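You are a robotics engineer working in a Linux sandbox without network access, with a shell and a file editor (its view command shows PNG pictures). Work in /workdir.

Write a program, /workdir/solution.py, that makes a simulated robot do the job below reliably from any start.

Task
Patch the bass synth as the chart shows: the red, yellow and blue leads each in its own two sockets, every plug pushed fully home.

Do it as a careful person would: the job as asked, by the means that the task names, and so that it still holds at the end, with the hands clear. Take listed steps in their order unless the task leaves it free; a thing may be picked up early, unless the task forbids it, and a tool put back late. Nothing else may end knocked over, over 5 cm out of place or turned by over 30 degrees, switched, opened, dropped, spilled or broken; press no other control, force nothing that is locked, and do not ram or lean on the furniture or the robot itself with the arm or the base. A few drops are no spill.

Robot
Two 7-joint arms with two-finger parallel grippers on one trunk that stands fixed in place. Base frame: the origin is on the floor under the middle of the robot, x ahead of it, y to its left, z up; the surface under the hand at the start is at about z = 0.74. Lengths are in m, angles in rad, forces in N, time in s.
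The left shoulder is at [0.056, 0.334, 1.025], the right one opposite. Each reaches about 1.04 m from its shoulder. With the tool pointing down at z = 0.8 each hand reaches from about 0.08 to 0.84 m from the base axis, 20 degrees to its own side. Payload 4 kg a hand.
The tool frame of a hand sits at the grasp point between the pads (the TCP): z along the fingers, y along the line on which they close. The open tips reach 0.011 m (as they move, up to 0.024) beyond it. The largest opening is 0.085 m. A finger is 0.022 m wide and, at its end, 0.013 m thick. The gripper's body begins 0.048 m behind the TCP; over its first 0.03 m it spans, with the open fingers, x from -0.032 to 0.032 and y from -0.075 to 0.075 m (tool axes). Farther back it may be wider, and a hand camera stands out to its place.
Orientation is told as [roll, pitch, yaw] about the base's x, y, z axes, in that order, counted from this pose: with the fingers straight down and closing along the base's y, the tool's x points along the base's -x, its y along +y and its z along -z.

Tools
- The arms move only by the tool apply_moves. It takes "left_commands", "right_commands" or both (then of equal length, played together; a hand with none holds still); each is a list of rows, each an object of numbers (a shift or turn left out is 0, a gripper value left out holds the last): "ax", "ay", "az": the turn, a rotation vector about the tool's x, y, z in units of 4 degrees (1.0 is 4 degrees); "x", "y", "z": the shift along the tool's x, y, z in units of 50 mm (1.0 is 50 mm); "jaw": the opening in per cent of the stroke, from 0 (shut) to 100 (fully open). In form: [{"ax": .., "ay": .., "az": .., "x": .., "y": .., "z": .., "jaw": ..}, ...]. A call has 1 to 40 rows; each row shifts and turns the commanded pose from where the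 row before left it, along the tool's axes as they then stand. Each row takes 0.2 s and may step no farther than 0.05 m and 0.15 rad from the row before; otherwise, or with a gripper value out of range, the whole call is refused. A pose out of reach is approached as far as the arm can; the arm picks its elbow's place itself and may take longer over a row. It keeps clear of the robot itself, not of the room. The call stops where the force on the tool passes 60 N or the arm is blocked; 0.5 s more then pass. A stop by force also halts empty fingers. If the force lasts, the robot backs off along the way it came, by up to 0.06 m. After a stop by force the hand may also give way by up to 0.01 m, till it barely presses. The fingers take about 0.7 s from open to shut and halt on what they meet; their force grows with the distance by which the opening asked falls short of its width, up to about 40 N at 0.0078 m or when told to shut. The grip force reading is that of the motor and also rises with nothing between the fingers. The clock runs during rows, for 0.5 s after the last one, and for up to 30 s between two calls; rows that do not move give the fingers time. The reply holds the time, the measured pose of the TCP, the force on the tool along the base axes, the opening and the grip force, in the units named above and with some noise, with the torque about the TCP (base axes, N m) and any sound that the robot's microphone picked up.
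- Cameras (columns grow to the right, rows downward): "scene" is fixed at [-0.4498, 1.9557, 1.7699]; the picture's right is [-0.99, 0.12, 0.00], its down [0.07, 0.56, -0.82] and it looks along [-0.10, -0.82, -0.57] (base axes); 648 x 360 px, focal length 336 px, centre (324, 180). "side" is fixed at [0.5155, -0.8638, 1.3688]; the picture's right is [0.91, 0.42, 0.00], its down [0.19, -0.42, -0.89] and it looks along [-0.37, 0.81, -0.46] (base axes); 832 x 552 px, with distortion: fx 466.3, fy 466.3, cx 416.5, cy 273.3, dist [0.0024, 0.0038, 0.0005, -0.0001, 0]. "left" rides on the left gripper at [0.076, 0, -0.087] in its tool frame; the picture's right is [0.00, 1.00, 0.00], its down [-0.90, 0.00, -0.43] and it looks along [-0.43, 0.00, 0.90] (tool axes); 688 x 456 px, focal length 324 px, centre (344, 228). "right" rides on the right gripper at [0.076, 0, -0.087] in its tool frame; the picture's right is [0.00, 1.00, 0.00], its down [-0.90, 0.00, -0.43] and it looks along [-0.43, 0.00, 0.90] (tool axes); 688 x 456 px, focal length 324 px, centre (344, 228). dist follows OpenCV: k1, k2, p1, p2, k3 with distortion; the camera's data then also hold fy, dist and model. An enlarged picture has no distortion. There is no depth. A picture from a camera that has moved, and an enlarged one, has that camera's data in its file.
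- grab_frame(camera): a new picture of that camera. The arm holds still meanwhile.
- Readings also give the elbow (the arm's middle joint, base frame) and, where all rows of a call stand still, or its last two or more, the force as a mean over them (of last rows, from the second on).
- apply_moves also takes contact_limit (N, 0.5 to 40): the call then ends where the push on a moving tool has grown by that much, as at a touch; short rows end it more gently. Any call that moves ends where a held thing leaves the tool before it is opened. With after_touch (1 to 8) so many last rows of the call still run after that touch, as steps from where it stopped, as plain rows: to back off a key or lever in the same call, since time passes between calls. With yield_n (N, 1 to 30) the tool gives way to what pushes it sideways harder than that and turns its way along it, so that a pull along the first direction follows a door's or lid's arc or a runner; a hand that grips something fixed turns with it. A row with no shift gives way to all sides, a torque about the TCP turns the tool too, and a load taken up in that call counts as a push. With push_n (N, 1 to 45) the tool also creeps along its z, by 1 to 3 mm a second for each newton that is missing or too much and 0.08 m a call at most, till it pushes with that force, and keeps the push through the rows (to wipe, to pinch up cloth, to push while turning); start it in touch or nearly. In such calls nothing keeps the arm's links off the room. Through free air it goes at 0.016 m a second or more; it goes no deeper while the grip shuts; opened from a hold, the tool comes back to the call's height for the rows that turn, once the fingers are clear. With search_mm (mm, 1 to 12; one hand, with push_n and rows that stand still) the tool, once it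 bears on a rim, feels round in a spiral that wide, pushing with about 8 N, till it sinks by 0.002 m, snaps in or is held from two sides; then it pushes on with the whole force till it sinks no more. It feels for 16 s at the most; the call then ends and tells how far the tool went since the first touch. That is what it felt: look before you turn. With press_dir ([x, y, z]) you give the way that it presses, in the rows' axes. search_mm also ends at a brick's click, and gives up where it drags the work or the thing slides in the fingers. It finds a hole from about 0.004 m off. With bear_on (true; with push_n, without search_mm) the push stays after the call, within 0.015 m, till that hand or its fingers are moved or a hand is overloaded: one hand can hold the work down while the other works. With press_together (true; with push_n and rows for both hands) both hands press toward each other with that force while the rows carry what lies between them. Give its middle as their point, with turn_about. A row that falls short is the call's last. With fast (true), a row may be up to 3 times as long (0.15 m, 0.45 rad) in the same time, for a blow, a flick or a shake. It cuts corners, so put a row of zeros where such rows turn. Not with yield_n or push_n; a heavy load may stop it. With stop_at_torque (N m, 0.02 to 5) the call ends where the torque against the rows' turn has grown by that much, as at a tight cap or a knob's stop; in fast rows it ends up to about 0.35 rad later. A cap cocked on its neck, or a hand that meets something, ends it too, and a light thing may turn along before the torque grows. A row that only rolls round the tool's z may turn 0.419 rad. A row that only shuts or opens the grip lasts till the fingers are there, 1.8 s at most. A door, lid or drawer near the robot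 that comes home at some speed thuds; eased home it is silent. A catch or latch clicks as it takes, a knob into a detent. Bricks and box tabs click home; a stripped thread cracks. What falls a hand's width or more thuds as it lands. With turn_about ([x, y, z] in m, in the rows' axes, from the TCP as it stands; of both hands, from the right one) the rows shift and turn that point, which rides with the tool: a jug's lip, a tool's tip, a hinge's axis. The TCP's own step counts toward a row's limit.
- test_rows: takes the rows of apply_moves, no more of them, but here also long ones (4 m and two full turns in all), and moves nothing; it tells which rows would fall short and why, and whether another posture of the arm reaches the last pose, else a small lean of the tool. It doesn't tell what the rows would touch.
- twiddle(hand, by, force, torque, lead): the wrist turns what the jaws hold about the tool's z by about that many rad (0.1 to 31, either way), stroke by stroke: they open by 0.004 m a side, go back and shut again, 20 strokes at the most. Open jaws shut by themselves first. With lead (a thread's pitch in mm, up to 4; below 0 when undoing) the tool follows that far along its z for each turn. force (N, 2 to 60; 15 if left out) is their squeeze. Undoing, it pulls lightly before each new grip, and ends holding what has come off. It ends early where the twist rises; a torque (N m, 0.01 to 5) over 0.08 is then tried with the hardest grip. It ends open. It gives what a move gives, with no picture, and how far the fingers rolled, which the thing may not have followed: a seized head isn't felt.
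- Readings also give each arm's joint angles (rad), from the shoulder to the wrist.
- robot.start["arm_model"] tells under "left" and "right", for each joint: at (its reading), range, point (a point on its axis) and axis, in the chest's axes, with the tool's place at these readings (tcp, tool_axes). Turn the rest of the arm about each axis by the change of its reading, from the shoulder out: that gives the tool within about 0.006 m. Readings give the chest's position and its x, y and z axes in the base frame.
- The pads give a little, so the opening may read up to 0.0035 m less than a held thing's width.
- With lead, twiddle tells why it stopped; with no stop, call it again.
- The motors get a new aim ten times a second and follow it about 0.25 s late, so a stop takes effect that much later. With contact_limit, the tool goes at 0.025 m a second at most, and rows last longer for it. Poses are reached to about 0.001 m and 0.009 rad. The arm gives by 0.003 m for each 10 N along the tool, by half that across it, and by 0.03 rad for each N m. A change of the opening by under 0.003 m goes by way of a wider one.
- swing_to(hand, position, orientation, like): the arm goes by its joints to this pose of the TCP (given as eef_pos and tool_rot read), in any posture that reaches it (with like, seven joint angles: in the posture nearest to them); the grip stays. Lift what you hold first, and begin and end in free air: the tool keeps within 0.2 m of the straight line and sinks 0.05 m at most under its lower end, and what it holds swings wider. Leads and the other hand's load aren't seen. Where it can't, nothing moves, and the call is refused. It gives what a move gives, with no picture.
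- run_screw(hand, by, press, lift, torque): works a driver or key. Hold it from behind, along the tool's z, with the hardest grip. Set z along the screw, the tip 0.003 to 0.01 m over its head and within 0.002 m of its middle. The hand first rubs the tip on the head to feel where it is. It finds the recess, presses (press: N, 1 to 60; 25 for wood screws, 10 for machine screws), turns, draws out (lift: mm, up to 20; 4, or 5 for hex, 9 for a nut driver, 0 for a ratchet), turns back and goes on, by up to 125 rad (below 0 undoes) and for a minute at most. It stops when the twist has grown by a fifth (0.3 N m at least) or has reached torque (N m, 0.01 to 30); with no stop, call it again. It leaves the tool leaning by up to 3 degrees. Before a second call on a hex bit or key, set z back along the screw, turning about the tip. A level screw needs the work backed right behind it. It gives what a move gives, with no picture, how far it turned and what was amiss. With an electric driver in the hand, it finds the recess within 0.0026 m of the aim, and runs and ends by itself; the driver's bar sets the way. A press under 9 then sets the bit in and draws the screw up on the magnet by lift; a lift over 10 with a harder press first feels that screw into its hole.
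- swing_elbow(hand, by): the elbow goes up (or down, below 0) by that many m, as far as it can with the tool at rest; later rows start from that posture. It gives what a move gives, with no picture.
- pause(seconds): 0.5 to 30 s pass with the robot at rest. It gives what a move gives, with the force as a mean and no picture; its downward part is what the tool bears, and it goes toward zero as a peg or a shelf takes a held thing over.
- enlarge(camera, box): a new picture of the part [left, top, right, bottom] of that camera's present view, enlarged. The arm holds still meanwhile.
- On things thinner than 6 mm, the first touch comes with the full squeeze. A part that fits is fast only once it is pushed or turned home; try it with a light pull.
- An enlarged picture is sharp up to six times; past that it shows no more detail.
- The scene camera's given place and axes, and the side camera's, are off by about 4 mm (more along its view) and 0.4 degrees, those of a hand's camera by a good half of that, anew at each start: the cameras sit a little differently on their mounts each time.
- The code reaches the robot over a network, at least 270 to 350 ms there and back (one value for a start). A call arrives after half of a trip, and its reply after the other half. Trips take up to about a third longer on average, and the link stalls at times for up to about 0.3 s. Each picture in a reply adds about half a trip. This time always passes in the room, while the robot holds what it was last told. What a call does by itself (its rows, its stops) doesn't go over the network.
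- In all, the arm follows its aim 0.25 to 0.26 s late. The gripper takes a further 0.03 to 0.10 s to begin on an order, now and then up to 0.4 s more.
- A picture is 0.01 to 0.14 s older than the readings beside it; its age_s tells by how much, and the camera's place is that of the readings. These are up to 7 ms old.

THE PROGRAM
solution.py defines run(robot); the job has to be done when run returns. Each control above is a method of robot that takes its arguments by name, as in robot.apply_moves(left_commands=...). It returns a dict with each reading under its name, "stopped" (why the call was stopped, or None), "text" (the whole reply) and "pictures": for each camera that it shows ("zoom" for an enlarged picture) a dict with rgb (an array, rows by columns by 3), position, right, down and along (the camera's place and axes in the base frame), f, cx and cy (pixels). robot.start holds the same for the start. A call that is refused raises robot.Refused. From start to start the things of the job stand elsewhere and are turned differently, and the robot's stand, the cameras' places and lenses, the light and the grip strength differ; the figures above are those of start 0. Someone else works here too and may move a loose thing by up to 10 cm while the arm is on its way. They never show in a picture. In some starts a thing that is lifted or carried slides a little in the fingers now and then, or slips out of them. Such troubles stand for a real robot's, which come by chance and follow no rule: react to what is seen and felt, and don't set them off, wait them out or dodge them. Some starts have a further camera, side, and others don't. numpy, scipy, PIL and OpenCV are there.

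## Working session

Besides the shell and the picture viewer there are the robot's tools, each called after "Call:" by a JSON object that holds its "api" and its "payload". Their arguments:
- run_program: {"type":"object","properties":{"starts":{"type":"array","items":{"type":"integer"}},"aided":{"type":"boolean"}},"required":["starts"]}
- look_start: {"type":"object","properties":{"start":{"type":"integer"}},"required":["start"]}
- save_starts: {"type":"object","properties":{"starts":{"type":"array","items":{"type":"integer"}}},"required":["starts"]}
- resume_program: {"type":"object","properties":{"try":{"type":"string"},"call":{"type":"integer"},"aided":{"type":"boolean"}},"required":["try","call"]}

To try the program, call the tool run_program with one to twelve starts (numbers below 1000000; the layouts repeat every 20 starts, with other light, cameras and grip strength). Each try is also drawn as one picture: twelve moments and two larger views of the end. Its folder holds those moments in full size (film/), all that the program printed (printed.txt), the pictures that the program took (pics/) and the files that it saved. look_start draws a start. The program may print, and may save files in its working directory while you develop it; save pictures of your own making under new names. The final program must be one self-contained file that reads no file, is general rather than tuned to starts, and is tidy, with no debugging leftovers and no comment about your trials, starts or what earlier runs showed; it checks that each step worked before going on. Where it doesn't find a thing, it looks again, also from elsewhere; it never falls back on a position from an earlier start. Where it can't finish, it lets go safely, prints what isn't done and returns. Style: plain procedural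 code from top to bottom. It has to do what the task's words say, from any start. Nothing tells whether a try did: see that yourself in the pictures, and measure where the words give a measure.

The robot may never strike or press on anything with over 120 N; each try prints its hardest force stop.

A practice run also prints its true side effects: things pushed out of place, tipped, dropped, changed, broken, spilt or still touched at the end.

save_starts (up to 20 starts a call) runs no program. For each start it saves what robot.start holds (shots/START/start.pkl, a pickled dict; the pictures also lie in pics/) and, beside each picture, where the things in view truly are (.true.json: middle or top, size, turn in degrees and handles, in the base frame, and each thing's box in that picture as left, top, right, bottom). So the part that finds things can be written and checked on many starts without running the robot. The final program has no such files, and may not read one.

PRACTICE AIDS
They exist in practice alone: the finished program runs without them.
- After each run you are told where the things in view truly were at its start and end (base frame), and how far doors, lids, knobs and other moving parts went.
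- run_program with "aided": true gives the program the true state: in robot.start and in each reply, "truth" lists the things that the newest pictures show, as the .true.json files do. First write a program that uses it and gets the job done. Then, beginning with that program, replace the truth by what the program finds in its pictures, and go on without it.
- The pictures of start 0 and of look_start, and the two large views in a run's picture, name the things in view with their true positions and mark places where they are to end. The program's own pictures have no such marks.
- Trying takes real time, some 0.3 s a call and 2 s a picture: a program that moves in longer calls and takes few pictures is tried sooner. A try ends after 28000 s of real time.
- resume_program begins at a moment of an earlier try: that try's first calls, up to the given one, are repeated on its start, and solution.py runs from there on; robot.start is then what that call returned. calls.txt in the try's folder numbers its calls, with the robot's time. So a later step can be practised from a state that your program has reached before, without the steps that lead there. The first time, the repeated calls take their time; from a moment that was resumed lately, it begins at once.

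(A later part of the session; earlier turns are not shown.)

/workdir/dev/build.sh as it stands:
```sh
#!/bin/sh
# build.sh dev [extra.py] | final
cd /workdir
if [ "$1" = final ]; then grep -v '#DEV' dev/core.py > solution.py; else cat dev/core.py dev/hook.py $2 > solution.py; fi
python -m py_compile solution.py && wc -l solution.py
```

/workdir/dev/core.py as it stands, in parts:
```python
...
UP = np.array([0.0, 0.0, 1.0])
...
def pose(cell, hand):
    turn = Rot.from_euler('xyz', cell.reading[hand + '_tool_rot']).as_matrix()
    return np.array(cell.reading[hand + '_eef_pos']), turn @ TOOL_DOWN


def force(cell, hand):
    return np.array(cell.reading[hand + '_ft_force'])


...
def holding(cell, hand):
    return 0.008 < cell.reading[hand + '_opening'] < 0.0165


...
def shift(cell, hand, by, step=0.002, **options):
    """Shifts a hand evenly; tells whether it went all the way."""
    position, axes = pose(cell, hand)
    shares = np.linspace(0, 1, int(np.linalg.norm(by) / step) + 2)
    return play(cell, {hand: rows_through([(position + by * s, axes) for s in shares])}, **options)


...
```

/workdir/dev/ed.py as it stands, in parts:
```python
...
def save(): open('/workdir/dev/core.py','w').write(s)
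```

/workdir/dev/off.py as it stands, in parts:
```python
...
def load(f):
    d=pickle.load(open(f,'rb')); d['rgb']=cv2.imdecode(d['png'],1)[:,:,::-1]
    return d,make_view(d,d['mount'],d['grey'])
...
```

```bash
cd /workdir && grep -E "hand_over|set_jaw<close_on|^plugs blue" runs/014_start19/log.txt | sed -E 's/ q\[[^]]*\]//g; s/, /,/g' | head -4 | cut -c1-420; grep -m2 "FIT sight" runs/014_start19/log.txt | cut -c1-120; python - <<'EOF'
import json,glob,numpy as np,pickle
# how near does each layout's cable come to the synth's footprint? (straight line between the true plugs)
for k in range(20):
    ts=pickle.load(open(f'/workdir/shots/{k}/start.pkl','rb'))
    T=[]
    for f in glob.glob(f'/workdir/shots/{k}/pics/*.true.json'):
        j=json.load(open(f)); T+= j if isinstance(j,list) else j.get('things',[])
    kn=[t for t in T if 'knob' in t['name']]
    print(k,sorted({round((t.get('centre') or t.get('middle'))[2],3) for t in kn}),end='; ')
EOF
```

```text
plugs blue ((1.000,[[0.4938,-0.0618,0.7465],[-0.3163,-0.9486,-0.0108]]),(1.000,[[0.5951,0.2492,0.7465],[0.2997,0.9533,0.0371]]),(0.960,[[0.4913,-0.061,0.7465],[-0.3192,-0.9455,-0.0647]])) options ((1.030,left,[0.5951,0.2492,0.7465]),(1.030,right,[0.5951,0.2492,0.7465]))
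~96.1 #39 set_jaw<close_on<take L [0.5896,0.237,0.7663] F[-0.1,-0.1,1.4] o0.0131 e1.17 
~99.7 #40 glide<rise<hand_over L [0.5898,0.2351,0.9466] F[0.2,-3.6,-6.9] o0.0131 e1.27 
~105.1 #41 glide<hand_over<next_step L [0.4267,0.1249,1.1151] F[0.2,1.0,-0.4] o0.0128 e1.36 
 FIT sight 0.998 [[0.5941, 0.2495, 0.7468], [0.3074, 0.9515, 0.0153]] TRUE err [0.1, -0.1, 0.0] tilt 89.121 90
 FIT sight 1.000 [[0.4326, 0.0323, 0.8228], [-0.1605, -0.3447, -0.9249]] TRUE err [-0.5, -0.2, -0.3] tilt 22.347 23
0 [0.805]; 1 [0.805]; 2 [0.805]; 3 [0.805]; 4 [0.805]; 5 [0.805]; 6 [0.805]; 7 []; 8 [0.805]; 9 [0.805]; 10 [0.805]; 11 [0.805]; 12 [0.805]; 13 [0.805]; 14 [0.805]; 15 [0.805]; 16 [0.805]; 17 [0.805]; 18 [0.805]; 19 [0.805, 0.806]; 
```

```bash
cd /workdir && cat > /tmp/x_pull.py <<'EOF'

def _run(robot):
    cell = SimpleNamespace(robot=robot, reading=robot.pause(seconds=0.5), seated={}, held={})
    hand = 'left' if holding(cell, 'left') else 'right'
    print(hand, cell.reading[hand + '_opening'], pose(cell, hand)[0])
    shift(cell, hand, 0.02 * UP, 0.005)
    out = []
    for k in range(22):
        shift(cell, hand, np.array([-0.01, 0, 0.001]), 0.005, contact_limit=15)
        out.append(round(float(np.linalg.norm(force(cell, hand))), 1))
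    print(out, pose(cell, hand)[0])
    print(shift(cell, hand, 0.3 * UP, 0.005, contact_limit=6), pose(cell, hand)[0], force(cell, hand))
    r = robot.grab_frame(camera='right')
    print([t['centre'] for t in r['truth'] if 'tone' in t['name'] or t['name'] == 'bass synth'])
EOF
sh dev/build.sh dev /tmp/x_pull.py
```

```text
1443 solution.py
```

Call:
{"api": "resume_program", "payload": {"try": "018_start8179", "call": 39, "aided": true}}

```text
start 8179: the program ran to its end; ended at 148 s after 27 calls; force stops 0; side effects: blue patch a is still touched; picture: runs/019_start8179/film.png
truly, at the start (base frame, m): patch lead middle [0.416, 0.088, 0.743]; patch plug middle [0.464, 0.258, 0.747], turned 169.0 degrees; patch plug middle [0.349, -0.075, 0.747], turned -24.0 degrees; patch lead middle [0.405, 0.041, 0.745]; patch plug middle [0.365, 0.212, 0.746], turned 14.0 degrees; patch plug middle [0.432, -0.132, 0.746], turned -175.0 degrees; patch lead middle [0.543, 0.094, 0.743]; patch plug middle [0.598, 0.262, 0.747], turned 162.0 degrees; patch plug middle [0.488, -0.073, 0.747], turned -18.0 degrees; diffuser block middle [0.484, -0.427, 0.78], turned -92.0 degrees; diffuser block middle [0.556, -0.425, 0.78], turned -93.0 degrees; diffuser block middle [0.412, -0.426, 0.78], turned -92.0 degrees; bass synth tone knob middle [0.568, 0.05, 0.806], turned to 200.0 degrees (shut 0.0, open 300.0); bass synth decay knob middle [0.569, -0.012, 0.806], turned to 120.0 degrees (shut 0.0, open 300.0); bass synth middle [0.609, -0.077, 0.769], turned -90.0 degrees; bass synth tune knob middle [0.63, 0.051, 0.806], turned to 150.0 degrees (shut 0.0, open 300.0)
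truly, at the end (base frame, m): patch lead middle [0.415, 0.088, 0.743]; patch plug middle [0.464, 0.257, 0.747], turned 168.0 degrees; patch plug middle [0.349, -0.075, 0.747], turned -24.0 degrees; patch lead middle [0.403, 0.04, 0.745]; patch plug middle [0.362, 0.211, 0.747], turned -167.0 degrees; patch plug middle [0.429, -0.132, 0.747], turned 5.0 degrees; patch lead middle [0.39, 0.178, 0.966]; patch plug middle [0.381, 0.255, 1.104], turned -135.0 degrees; patch plug middle [0.39, 0.17, 0.793], turned -30.0 degrees; diffuser block middle [0.412, -0.426, 0.78], turned -92.0 degrees; diffuser block middle [0.484, -0.427, 0.78], turned -92.0 degrees; diffuser block middle [0.34, -0.427, 0.78], turned -86.0 degrees; diffuser block middle [0.556, -0.425, 0.78], turned -93.0 degrees; diffuser block middle [0.412, -0.505, 0.755], turned -90.0 degrees; diffuser block middle [0.484, -0.51, 0.755], turned -93.0 degrees; diffuser block middle [0.34, -0.507, 0.755], turned -91.0 degrees
truly, parts that move: bass synth tone knob turns from 0 (shut) to 300 (open) degrees: 200 at the start, 200 to 200 on the way, 200 at the end; bass synth decay knob turns from 0 (shut) to 300 (open) degrees: 120 at the start, 120 to 120 on the way, 120 at the end; bass synth tune knob turns from 0 (shut) to 300 (open) degrees: 150 at the start, 150 to 150 on the way, 150 at the end; bass synth rate knob turns from 0 (shut) to 300 (open) degrees: 90 at the start, 90 to 90 on the way, 90 at the end
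left 0.013 [0.5908 0.2367 0.767 ]
[1.5, 0.6, 0.9, 1.1, 0.8, 0.3, 0.8, 3.2, 4.3, 8.1, 10.5, 13.0, 12.5, 10.0, 9.7, 10.2, 9.5, 4.8, 9.3, 10.0, 10.2, 10.7] [0.3728 0.2307 0.8111]
True [0.3736 0.2341 1.1098] [-0.3 -0.1  0.3]
[]
```

```bash
cd /workdir && cat > /tmp/x_pull.py <<'EOF'

def _run(robot):
    cell = SimpleNamespace(robot=robot, reading=robot.pause(seconds=0.5), seated={}, held={})
    hand = 'left'
    def where():
        r = robot.grab_frame(camera='right')
        r2 = robot.grab_frame(camera='scene')
        return [(t['name'][5:], t['centre'], t['yaw']) for t in r['truth'] + r2['truth'] if 'tone' in t['name'] or t['name'] == 'bass synth'][:2]
    out = []
    for k in range(30):
        shift(cell, hand, np.array(DIRECTION) * 0.01, 0.005, contact_limit=15)
        out.append(round(float(np.linalg.norm(force(cell, hand))), 1))
        if k % 10 == 9: print(out, pose(cell, hand)[0], where()); out = []
DIRECTION = [-0.35, -0.25, 0.9]
EOF
sh dev/build.sh dev /tmp/x_pull.py; python - <<'EOF'
from PIL import Image
im=Image.open('/workdir/runs/019_start8179/film.png'); w,h=im.size; im.crop((0,h-400,w,h)).resize((1024,320)).save('/tmp/m.png')
EOF
```

```text
1443 solution.py
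```

View /tmp/m.png

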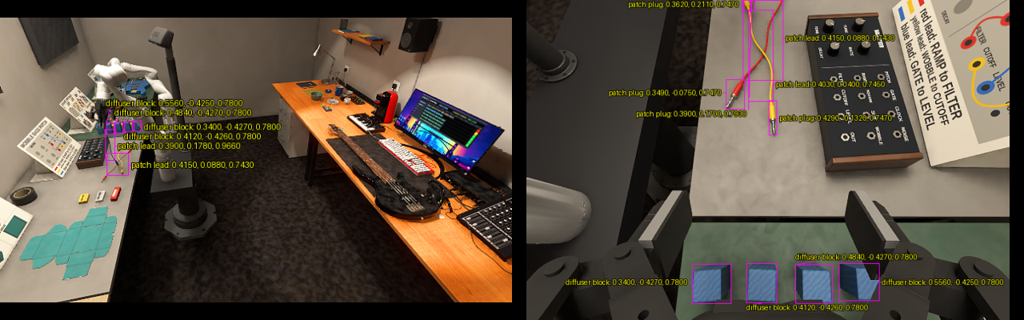

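Call:
{"api": "resume_program", "payload": {"try": "018_start8179", "call": 39, "aided": true}}

```text
start 8179: the program crashed; ended at 113 s after 13 calls; force stops 0; side effects: blue patch a is still touched; picture: runs/020_start8179/film.png
truly, at the start (base frame, m): patch lead middle [0.416, 0.088, 0.743]; patch plug middle [0.464, 0.258, 0.747], turned 169.0 degrees; patch plug middle [0.349, -0.075, 0.747], turned -24.0 degrees; patch lead middle [0.405, 0.041, 0.745]; patch plug middle [0.365, 0.212, 0.746], turned 14.0 degrees; patch plug middle [0.432, -0.132, 0.746], turned -175.0 degrees; patch lead middle [0.543, 0.094, 0.743]; patch plug middle [0.598, 0.262, 0.747], turned 162.0 degrees; patch plug middle [0.488, -0.073, 0.747], turned -18.0 degrees; diffuser block middle [0.484, -0.427, 0.78], turned -92.0 degrees; diffuser block middle [0.556, -0.425, 0.78], turned -93.0 degrees; diffuser block middle [0.412, -0.426, 0.78], turned -92.0 degrees; bass synth tone knob middle [0.568, 0.05, 0.806], turned to 200.0 degrees (shut 0.0, open 300.0); bass synth decay knob middle [0.569, -0.012, 0.806], turned to 120.0 degrees (shut 0.0, open 300.0); bass synth middle [0.609, -0.077, 0.769], turned -90.0 degrees; bass synth tune knob middle [0.63, 0.051, 0.806], turned to 150.0 degrees (shut 0.0, open 300.0)
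truly, at the end (base frame, m): patch lead middle [0.416, 0.088, 0.743]; patch plug middle [0.464, 0.258, 0.747], turned 169.0 degrees; patch plug middle [0.349, -0.075, 0.747], turned -24.0 degrees; patch lead middle [0.405, 0.041, 0.745]; patch plug middle [0.365, 0.212, 0.746], turned 14.0 degrees; patch plug middle [0.432, -0.132, 0.746], turned -175.0 degrees; patch lead middle [0.536, 0.087, 0.766]; patch plug middle [0.564, 0.236, 0.839], turned -97.0 degrees; patch plug middle [0.487, -0.072, 0.747], turned -19.0 degrees; bass synth tone knob middle [0.568, 0.05, 0.806], turned to 200.0 degrees (shut 0.0, open 300.0); bass synth tune knob middle [0.63, 0.051, 0.806], turned to 150.0 degrees (shut 0.0, open 300.0); bass synth decay knob middle [0.569, -0.012, 0.806], turned to 120.0 degrees (shut 0.0, open 300.0); bass synth rate knob middle [0.631, -0.011, 0.806], turned to 90.0 degrees (shut 0.0, open 300.0); strap lock box middle [0.535, 0.44, 0.749], turned -86.0 degrees; diffuser block middle [0.412, -0.426, 0.78], turned -92.0 degrees; diffuser block middle [0.484, -0.427, 0.78], turned -92.0 degrees
truly, parts that move: bass synth tone knob turns from 0 (shut) to 300 (open) degrees: 200 at the start, 200 to 200 on the way, 200 at the end; bass synth decay knob turns from 0 (shut) to 300 (open) degrees: 120 at the start, 120 to 120 on the way, 120 at the end; bass synth tune knob turns from 0 (shut) to 300 (open) degrees: 150 at the start, 150 to 150 on the way, 150 at the end; bass synth rate knob turns from 0 (shut) to 300 (open) degrees: 90 at the start, 90 to 90 on the way, 90 at the end
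Traceback (most recent call last):
  File "solution.py", line 1427, in run
    _run(_Spy(robot))
    ~~~~^^^^^^^^^^^^^
  File "solution.py", line 1442, in _run
    if k % 10 == 9: print(out, pose(cell, hand)[0], where()); out = []
                                                    ~~~~~^^
  File "solution.py", line 1437, in where
    return [(t['name'][5:], t['centre'], t['yaw']) for t in r['truth'] + r2['truth'] if 'tone' in t['name'] or t['name'] == 'bass synth'][:2]
                                         ~^^^^^^^
KeyError: 'yaw'
```

```bash
cd /workdir && sed -i "s/, t\['yaw'\])/)/; s/DIRECTION = .*/DIRECTION = [-0.3, -0.3, 0.9]/" /tmp/x_pull.py && sh dev/build.sh dev /tmp/x_pull.py
```

```text
1443 solution.py
```

Call:
{"api": "resume_program", "payload": {"try": "018_start8179", "call": 39, "aided": true}}

```text
start 8179: the program ran to its end; ended at 141 s after 37 calls; force stops 0; side effects: blue patch a is still touched; picture: runs/021_start8179/film.png
truly, at the start (base frame, m): patch lead middle [0.416, 0.088, 0.743]; patch plug middle [0.464, 0.258, 0.747], turned 169.0 degrees; patch plug middle [0.349, -0.075, 0.747], turned -24.0 degrees; patch lead middle [0.405, 0.041, 0.745]; patch plug middle [0.365, 0.212, 0.746], turned 14.0 degrees; patch plug middle [0.432, -0.132, 0.746], turned -175.0 degrees; patch lead middle [0.543, 0.094, 0.743]; patch plug middle [0.598, 0.262, 0.747], turned 162.0 degrees; patch plug middle [0.488, -0.073, 0.747], turned -18.0 degrees; diffuser block middle [0.484, -0.427, 0.78], turned -92.0 degrees; diffuser block middle [0.556, -0.425, 0.78], turned -93.0 degrees; diffuser block middle [0.412, -0.426, 0.78], turned -92.0 degrees; bass synth tone knob middle [0.568, 0.05, 0.806], turned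 to 200.0 degrees (shut 0.0, open 300.0); bass synth decay knob middle [0.569, -0.012, 0.806], turned to 120.0 degrees (shut 0.0, open 300.0); bass synth middle [0.609, -0.077, 0.769], turned -90.0 degrees; bass synth tune knob middle [0.63, 0.051, 0.806], turned to 150.0 degrees (shut 0.0, open 300.0)
truly, at the end (base frame, m): patch lead middle [0.416, 0.088, 0.743]; patch plug middle [0.464, 0.258, 0.747], turned 169.0 degrees; patch plug middle [0.349, -0.075, 0.747], turned -24.0 degrees; patch lead middle [0.405, 0.041, 0.745]; patch plug middle [0.365, 0.212, 0.746], turned 14.0 degrees; patch plug middle [0.432, -0.132, 0.746], turned -175.0 degrees; patch lead middle [0.523, 0.119, 0.855]; patch plug middle [0.512, 0.168, 1.027], turned -95.0 degrees; patch plug middle [0.509, 0.036, 0.751], turned -150.0 degrees; bass synth tone knob middle [0.563, 0.048, 0.806], turned to 200.0 degrees (shut 0.0, open 300.0); diffuser block middle [0.412, -0.426, 0.78], turned -92.0 degrees; diffuser block middle [0.484, -0.427, 0.78], turned -92.0 degrees; bass synth tune knob middle [0.625, 0.05, 0.806], turned to 150.0 degrees (shut 0.0, open 300.0); diffuser block middle [0.34, -0.427, 0.78], turned -86.0 degrees; bass synth decay knob middle [0.565, -0.014, 0.806], turned to 120.0 degrees (shut 0.0, open 300.0); diffuser block middle [0.556, -0.425, 0.78], turned -93.0 degrees
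truly, parts that move: bass synth tone knob turns from 0 (shut) to 300 (open) degrees: 200 at the start, 200 to 200 on the way, 200 at the end; bass synth decay knob turns from 0 (shut) to 300 (open) degrees: 120 at the start, 120 to 120 on the way, 120 at the end; bass synth tune knob turns from 0 (shut) to 300 (open) degrees: 150 at the start, 150 to 150 on the way, 150 at the end; bass synth rate knob turns from 0 (shut) to 300 (open) degrees: 90 at the start, 90 to 90 on the way, 90 at the end
[0.9, 0.8, 0.9, 0.9, 0.9, 0.9, 0.6, 1.7, 1.9, 3.1] [0.563  0.2063 0.8569] [('synth tone knob', [0.568, 0.05, 0.806]), ('synth tone knob', [0.568, 0.05, 0.806])]
[3.2, 5.9, 8.4, 6.9, 8.0, 7.3, 8.4, 8.0, 8.9, 8.9] [0.533  0.1761 0.9459] [('synth tone knob', [0.572, 0.051, 0.806]), ('synth tone knob', [0.572, 0.052, 0.806])]
[9.0, 9.3, 9.7, 7.8, 6.0, 6.3, 7.0, 6.3, 4.0, 9.0] [0.5056 0.1473 1.0373] [('synth tone knob', [0.563, 0.048, 0.806]), ('synth tone knob', [0.563, 0.048, 0.806])]
```

```bash
cd /workdir && cat > /tmp/x_pull.py <<'EOF'

def _run(robot):
    cell = SimpleNamespace(robot=robot, reading=robot.pause(seconds=0.5), seated={}, held={})
    hand = 'left'
    def where():
        r = robot.grab_frame(camera='right')
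        return [t['centre'] for t in r['truth'] if 'tone' in t['name']]
    for goal in ([0.59, 0.237, 0.82], [0.43, 0.13, 0.86], [0.43, 0.13, 1.0], [0.43, 0.13, 1.15]):
        by = np.array(goal) - pose(cell, hand)[0]; n = int(np.linalg.norm(by) / 0.015) + 1; out = []
        for k in range(n):
            shift(cell, hand, by / n, 0.005, contact_limit=15)
            out.append(round(float(np.linalg.norm(force(cell, hand))), 1))
        print(out, pose(cell, hand)[0], where(), cell.reading['left_opening'])
EOF
sh dev/build.sh dev /tmp/x_pull.py
```

```text
1442 solution.py
```

Call:
{"api": "resume_program", "payload": {"try": "018_start8179", "call": 39, "aided": true}}

```text
start 8179: the program ran to its end; ended at 157 s after 42 calls; force stops 0; side effects: blue patch a is still touched; picture: runs/022_start8179/film.png
truly, at the start (base frame, m): patch lead middle [0.416, 0.088, 0.743]; patch plug middle [0.464, 0.258, 0.747], turned 169.0 degrees; patch plug middle [0.349, -0.075, 0.747], turned -24.0 degrees; patch lead middle [0.405, 0.041, 0.745]; patch plug middle [0.365, 0.212, 0.746], turned 14.0 degrees; patch plug middle [0.432, -0.132, 0.746], turned -175.0 degrees; patch lead middle [0.543, 0.094, 0.743]; patch plug middle [0.598, 0.262, 0.747], turned 162.0 degrees; patch plug middle [0.488, -0.073, 0.747], turned -18.0 degrees; diffuser block middle [0.484, -0.427, 0.78], turned -92.0 degrees; diffuser block middle [0.556, -0.425, 0.78], turned -93.0 degrees; diffuser block middle [0.412, -0.426, 0.78], turned -92.0 degrees; bass synth tone knob middle [0.568, 0.05, 0.806], turned to 200.0 degrees (shut 0.0, open 300.0); bass synth decay knob middle [0.569, -0.012, 0.806], turned to 120.0 degrees (shut 0.0, open 300.0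); bass synth middle [0.609, -0.077, 0.769], turned -90.0 degrees; bass synth tune knob middle [0.63, 0.051, 0.806], turned to 150.0 degrees (shut 0.0, open 300.0)
truly, at the end (base frame, m): patch lead middle [0.416, 0.088, 0.743]; patch plug middle [0.464, 0.258, 0.747], turned 168.0 degrees; patch plug middle [0.349, -0.075, 0.747], turned -24.0 degrees; patch lead middle [0.405, 0.041, 0.745]; patch plug middle [0.365, 0.212, 0.746], turned 14.0 degrees; patch plug middle [0.432, -0.132, 0.746], turned -175.0 degrees; patch lead middle [0.446, 0.113, 0.99]; patch plug middle [0.435, 0.152, 1.137], turned -133.0 degrees; patch plug middle [0.451, 0.082, 0.829], turned 110.0 degrees; diffuser block middle [0.412, -0.426, 0.78], turned -92.0 degrees; diffuser block middle [0.484, -0.427, 0.78], turned -92.0 degrees; diffuser block middle [0.34, -0.427, 0.78], turned -86.0 degrees; diffuser block middle [0.556, -0.425, 0.78], turned -93.0 degrees; diffuser block middle [0.412, -0.505, 0.755], turned -90.0 degrees; diffuser block middle [0.484, -0.51, 0.755], turned -93.0 degrees; diffuser block middle [0.34, -0.507, 0.755], turned -91.0 degrees
truly, parts that move: bass synth tone knob turns from 0 (shut) to 300 (open) degrees: 200 at the start, 200 to 200 on the way, 200 at the end; bass synth decay knob turns from 0 (shut) to 300 (open) degrees: 120 at the start, 120 to 120 on the way, 120 at the end; bass synth tune knob turns from 0 (shut) to 300 (open) degrees: 150 at the start, 150 to 150 on the way, 150 at the end; bass synth rate knob turns from 0 (shut) to 300 (open) degrees: 90 at the start, 90 to 90 on the way, 90 at the end
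[1.3, 3.9, 5.4, 6.6] [0.5874 0.233  0.8183] [[0.57, 0.051, 0.806]] 0.013
[0.9, 0.5, 0.9, 0.6, 1.1, 1.4, 0.8, 0.5, 1.0, 1.3, 2.6, 5.6, 5.4] [0.4335 0.1321 0.8601] [[0.555, 0.045, 0.806]] 0.013
[5.7, 8.0, 5.8, 7.3, 9.7, 7.7, 7.9, 7.2, 5.2, 6.7] [0.4294 0.1312 1.0038] [[0.511, 0.023, 0.806]] 0.0127
[8.0, 1.5, 1.1, 0.2, 0.2, 0.3, 0.6, 0.9, 1.3, 1.0] [0.4278 0.129  1.1499] [] 0.0127
```

```bash
cd /workdir && wc -l dev/core.py && grep -n "^def \|^# ---\|^class " dev/core.py
```

```text
1349 dev/core.py
66:class Setback(Exception):
70:def unit(v):
74:def angle_between(a, b):
78:# ---------------------------------------------------------------- pictures
80:def make_view(picture, mount=np.zeros(6), grey=np.ones(3)):
88:def project(view, points):
93:def rays(view, pixels):
98:def on_plane(view, pixels, height):
103:def sample(image, view, points, border=0):
108:def table_grey(view):
116:def tint(view, colour):
126:# ---------------------------------------------------------------- finding the synth
128:def synth_axes(synth):
133:def on_synth(synth, xy):
137:def hexagon(x, y):
141:def brightness(view):
145:def spot_synth(view):
165:def spot_nuts(view, synth, taken=()):
188:def nut_errors(view, synth, nuts):
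193:def fit_synth(view, synth, taken=(), least=4):
203:def search_synth(view, taken=()):
208:# ---------------------------------------------------------------- finding plugs
210:def tinted(view, colour, distance):
216:def outline(plug, eye):
237:def fall(view, points, normals, span):
245:def agreement(views, plug, span=0.0005):
255:def fit_plug(views, plug, expected=None, stiffness=np.zeros((2, 3, 3))):
283:def thick_spots(view):
294:def best_turn(views, middle, directions):
299:def lying_plugs(view, colour, synth):
317:def plug_in_space(views, guess, others):
338:# ---------------------------------------------------------------- reading the chart
340:def dark_dots(view):
349:def read_chart(view):
379:# ---------------------------------------------------------------- moving
381:def pose(cell, hand):
386:def force(cell, hand):
390:def heard(cell, sound):
394:def distance(start, goal, lever=0.12):
399:def between(start, goal, share):
404:def rows_through(poses):
413:def play(cell, rows, **options):
424:def holding(cell, hand):
428:def near_cables(cell, poses):
433:def travel(cell, goals, step, **options):
442:def glide(cell, goals, step=0.025, slack=0.005, wary=False):
462:def rise(cell, hands, height):
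471:def settle(cell, hand, goal):
478:def shift(cell, hand, by, step=0.002, **options):
485:def set_jaw(cell, hand, opening):
489:def in_reach(cell, hand, poses):
495:def outward(hand, azimuth):
500:def leaning(hand, azimuth, lean):
507:def viewing(cell, hand, target, azimuth, tilt, distance):
514:def home_pose(cell, hand):
518:def swing_home(cell, hand):
526:def back_out(cell, hand):
538:def go_home(cell, hand):
551:def look(cell, hand, target=None, zoom=2.0):
565:# ---------------------------------------------------------------- choosing poses
567:def hole(cell, socket):
571:def obstacles(cell, seated):
586:def clearance(goal, points, boxes=HAND_BOXES):
594:def strain(hand, goal):
601:def crowding(room):
606:def cable_crowding(cell, goal, seated):
615:def hand_crowding(cell, hand, goal):
621:def grasps(cell, hand, plug, seated, leads):
645:def upright(hand, grip, tip, azimuth):
652:def grip_angle(grip):
656:def stroke(grip):
664:def approaches(cell, hand, grip, socket, seated):
680:def nominal_grip():
684:def best_turns(cell, sockets, seated):
698:def lead_order(cell):
710:# ---------------------------------------------------------------- looking round
712:def lookouts(cell, hand):
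726:def note_synth(cell, view):
736:def find_synth(cell):
746:def calibrate(cell, hand):
771:def find_chart(cell, hand):
784:def note_leads(cell, view):
793:def other_leads(cell, colour):
797:def easiest_plug(cell, colour):
819:# ---------------------------------------------------------------- taking hold
821:def in_world(cell, hand, grip):
826:def in_tool(cell, hand, plug):
831:def sight_plug(cell, hand, colour, guess, axes):
854:def choose_grasp(cell, hand, colour, plug):
861:def close_on(cell, hand, colour, plug, goal):
889:def take(cell, hand, colour, guess):
908:def measure_grip(cell, hand, colour, view=None, tip_height=None):
935:def let_go(cell, hand):
942:def station(cell):
947:def carrying(hand, grip, slant):
952:def hanging_from(plug):
957:def lifted_pose(cell, hand):
964:def side_by_side(cell):
971:def hand_over(cell, colour, holder):
982:def give_up_grip(cell, hand):
991:def put_down(cell, colour):
1003:# ---------------------------------------------------------------- plugging in
1005:def tip_of(cell, hand):
1010:def depth_in(cell, hand):
1015:def look_at_socket(cell, hand, colour, socket, tip_height=None):
1030:def find_opening(cell, hand, colour, socket, azimuth):
1053:def relax(cell, hand):
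1061:def push_home(cell, hand):
1075:def standing_out(cell, view, colour, socket):
1087:def finish_plug(cell, hand, colour, socket):
1100:def way_in(cell, hand, grip, socket, seated):
1116:def plug_in(cell, hand, colour, socket):
1128:def waiting_pose(cell, hand, socket, busy):
1136:def plug_in_first(cell, colour):
1147:def visit(cell, colour, socket):
1177:def push_again(cell, colour, socket):
1188:def unplug(cell, colour, socket):
1203:# ---------------------------------------------------------------- the job
1205:def is_done(cell, colour):
1209:def next_step(cell, colour):
1234:def recover(cell, colour, setbacks):
1250:def withdraw(cell):
1261:def patch(cell, colour):
1284:def review(cell):
1303:def get_ready(cell):
1318:def run(robot):
```

```bash
cd /workdir && sed -n 1,140p dev/core.py
```

```text
"""Patches the bass synth as its chart shows.

One hand lifts a lead by a plug, the other hand takes the plug that then hangs down, and each
pushes its plug home. A pose is (position, axes); a plug is the array [grip point, direction of
the tip]; the synth is [x, y, z, yaw] at the top of its nuts. Units are m, rad and N.
"""
import itertools
from types import SimpleNamespace

import cv2
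import numpy as np
from scipy.ndimage import map_coordinates
from scipy.optimize import least_squares
from scipy.spatial.transform import Rotation as Rot

UP = np.array([0.0, 0.0, 1.0])
TABLE = 0.74
COLOURS = ('red', 'yellow', 'blue')
SIDE = {'left': 1.0, 'right': -1.0}
OTHER = {'left': 'right', 'right': 'left'}
TIME_LIMIT = 3600

# The synth: its sockets row by row from the back, in its own axes (x to the right, y to the back).
NAMES = 'PITCH GATE CLOCK NOISE RAMP SQUARE SUB WOBBLE FILTER CUTOFF LEVEL OUT'.split()
GRID = np.array([[0.041 * column, 0.045 - 0.046 * row] for row in range(3) for column in range(4)])
KNOBS = np.array([[x, y] for x in (-0.065, -0.127) for y in (-0.039, 0.023)])
CASE = np.array([0.172, 0.078])
NUT_TOP = TABLE + 0.058

# The plug: its barrel's radius, and the distances of shank end, barrel and grip point from the tip.
RADIUS = 0.00645
SHANK, FRONT, MIDDLE, REAR = 0.030, 0.034, 0.052, 0.064
STARTED = 0.014  # So deep in a socket, a plug stays there by itself.

# Points on its edges: distance from the tip, radius, their angle round the axis as shares of the angles
# of the flank and of the shoulder, and whether the colour (0) or the light (1) falls off there.
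EDGES = np.array([(place, RADIUS, 1, 0, 0) for place in np.linspace(0.036, 0.062, 6)]
                 + [(FRONT, RADIUS, share, 0, 0) for share in (0.08, 0.24, 0.40, 0.56)]
                 + [(REAR, RADIUS, 1 - share, share, 0) for share in (0.4, 0.7, 1.0)]
                 + [(REAR, RADIUS, share, 0, 1) for share in (0.08, 0.24, 0.40, 0.56)]
                 + [(0.070, 0.0041, 1, 0, 0), (0.0735, 0.0036, 1, 0, 0), (0.077, 0.0032, 1, 0, 0)])
BLEED = 0.17  # Blur carries a colour this share of a pixel beyond its edge.
EDGE_PLACE, EDGE_RADIUS, EDGE_FLANK, EDGE_SHOULDER, EDGE_LAYER = np.vstack([EDGES, EDGES * [1, 1, -1, -1, 1]]).T

# The hand: it holds a plug slantwise, so that its camera sees the tip between the fingers.
TOOL_DOWN = np.diag([-1.0, 1.0, -1.0])
GRIP_ANGLE = np.radians(57)
GRIP_DEPTH = 0.019
GRASP_COSTS = {57: 0.0, 50: 0.2, 90: 1.1, 125: 1.15, -55: 1.25, -90: 1.3, -125: 1.4}
OPEN = 28
TOUCH = 6.0
WRIST = 0.31
ELBOW_OUT = [-0.9, 1.0, -1.5, 1.7, 1.0, 0.5, 0.3]
HAND_BOXES = np.array([
    [[-0.011, -0.026, -0.012], [0.011, 0.026, 0.024]],
    [[-0.016, -0.045, -0.048], [0.016, 0.045, -0.012]],
    [[-0.014, -0.076, -0.092], [0.014, 0.076, -0.042]],
    [[-0.038, -0.038, -0.300], [0.038, 0.038, -0.048]],
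    [[-0.056, -0.020, -0.117], [0.000, 0.020, -0.078]],
    [[0.000, -0.025, -0.122], [0.097, 0.025, -0.082]],
    [[0.000, -0.046, -0.165], [0.076, 0.046, -0.140]]])
HAND_POINTS = np.array([point for box in HAND_BOXES
                        for point in itertools.product(*[np.linspace(a, b, int((b - a) / 0.04) + 2) for a, b in box.T])])


class Setback(Exception):
    """A step did not work out."""


def unit(v):
    return v / np.maximum(np.linalg.norm(v, axis=-1, keepdims=True), 1e-9)


def angle_between(a, b):
    return np.linalg.norm(Rot.from_matrix(a.T @ b).as_rotvec())


# ---------------------------------------------------------------- pictures

def make_view(picture, mount=np.zeros(6), grey=np.ones(3)):
    """A picture with its camera's pose, corrected by the error of the camera's mount."""
    axes = Rot.from_matrix(np.column_stack([picture['right'], picture['down'], picture['along']])).as_matrix()
    return dict(rgb=np.asarray(picture['rgb']), eye=np.asarray(picture['position']) + axes @ mount[:3],
                axes=axes @ Rot.from_rotvec(mount[3:]).as_matrix(), f=picture['f'],
                centre=np.array([picture['cx'], picture['cy']]) - 0.5, grey=grey, picture=picture)


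def project(view, points):
    local = (np.asarray(points) - view['eye']) @ view['axes']
    return local[..., :2] / np.maximum(local[..., 2:], 1e-3) * view['f'] + view['centre']


def rays(view, pixels):
    flat = (np.asarray(pixels, float) - view['centre']) / view['f']
    return np.concatenate([flat, np.ones_like(flat[..., :1])], -1) @ view['axes'].T


def on_plane(view, pixels, height):
    ray = rays(view, pixels)
    return view['eye'] + ray * (height - view['eye'][2]) / np.minimum(ray[..., 2:], -1e-3)


def sample(image, view, points, border=0):
    uv = project(view, points).astype(np.float32)
    return cv2.remap(image, uv[..., 0], uv[..., 1], cv2.INTER_LINEAR, borderMode=cv2.BORDER_CONSTANT, borderValue=border)


def table_grey(view):
    """The camera's colour cast, taken from the grey table."""
    x, y = np.meshgrid(np.arange(0.25, 0.45, 0.004), np.arange(-0.3, 0.35, 0.004))
    seen = sample(view['rgb'], view, np.dstack([x, y, np.full_like(x, TABLE)])).reshape(-1, 3).astype(float)
    seen = seen[(seen.min(1) > 50) & (seen.max(1) < 250) & (seen.min(1) > 0.55 * seen.max(1))]
    return np.median(seen / seen.mean(1, keepdims=True), 0) if len(seen) > 100 else np.ones(3)


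def tint(view, colour):
    """How strongly each pixel has this colour: 0 for grey, about 2 for a lead."""
    smooth = cv2.GaussianBlur(view['rgb'].astype(np.float32), (0, 0), 0.8) / view['grey'].astype(np.float32)
    level = cv2.dilate(smooth.max(2), np.ones((3, 3), np.uint8)) + 20
    r, g, b = cv2.split(smooth)
    excess = {'red': (r - np.maximum(g, b)) / 0.30, 'yellow': (np.minimum(r, g) - b) / 0.25,
              'blue': np.minimum(b - r, 1.6 * (b - g)) / 0.29}[colour]
    return np.clip(excess / level, -0.1, 2.2)


# ---------------------------------------------------------------- finding the synth

def synth_axes(synth):
    c, s = np.cos(synth[3]), np.sin(synth[3])
    return np.array([[s, c, 0], [-c, s, 0], [0, 0, 1.0]])


def on_synth(synth, xy):
    return synth[:3] + np.asarray(xy) @ synth_axes(synth)[:, :2].T


def hexagon(x, y):
    return np.maximum(np.abs(x), np.abs(x) * 0.5 + np.abs(y) * 0.866)
```

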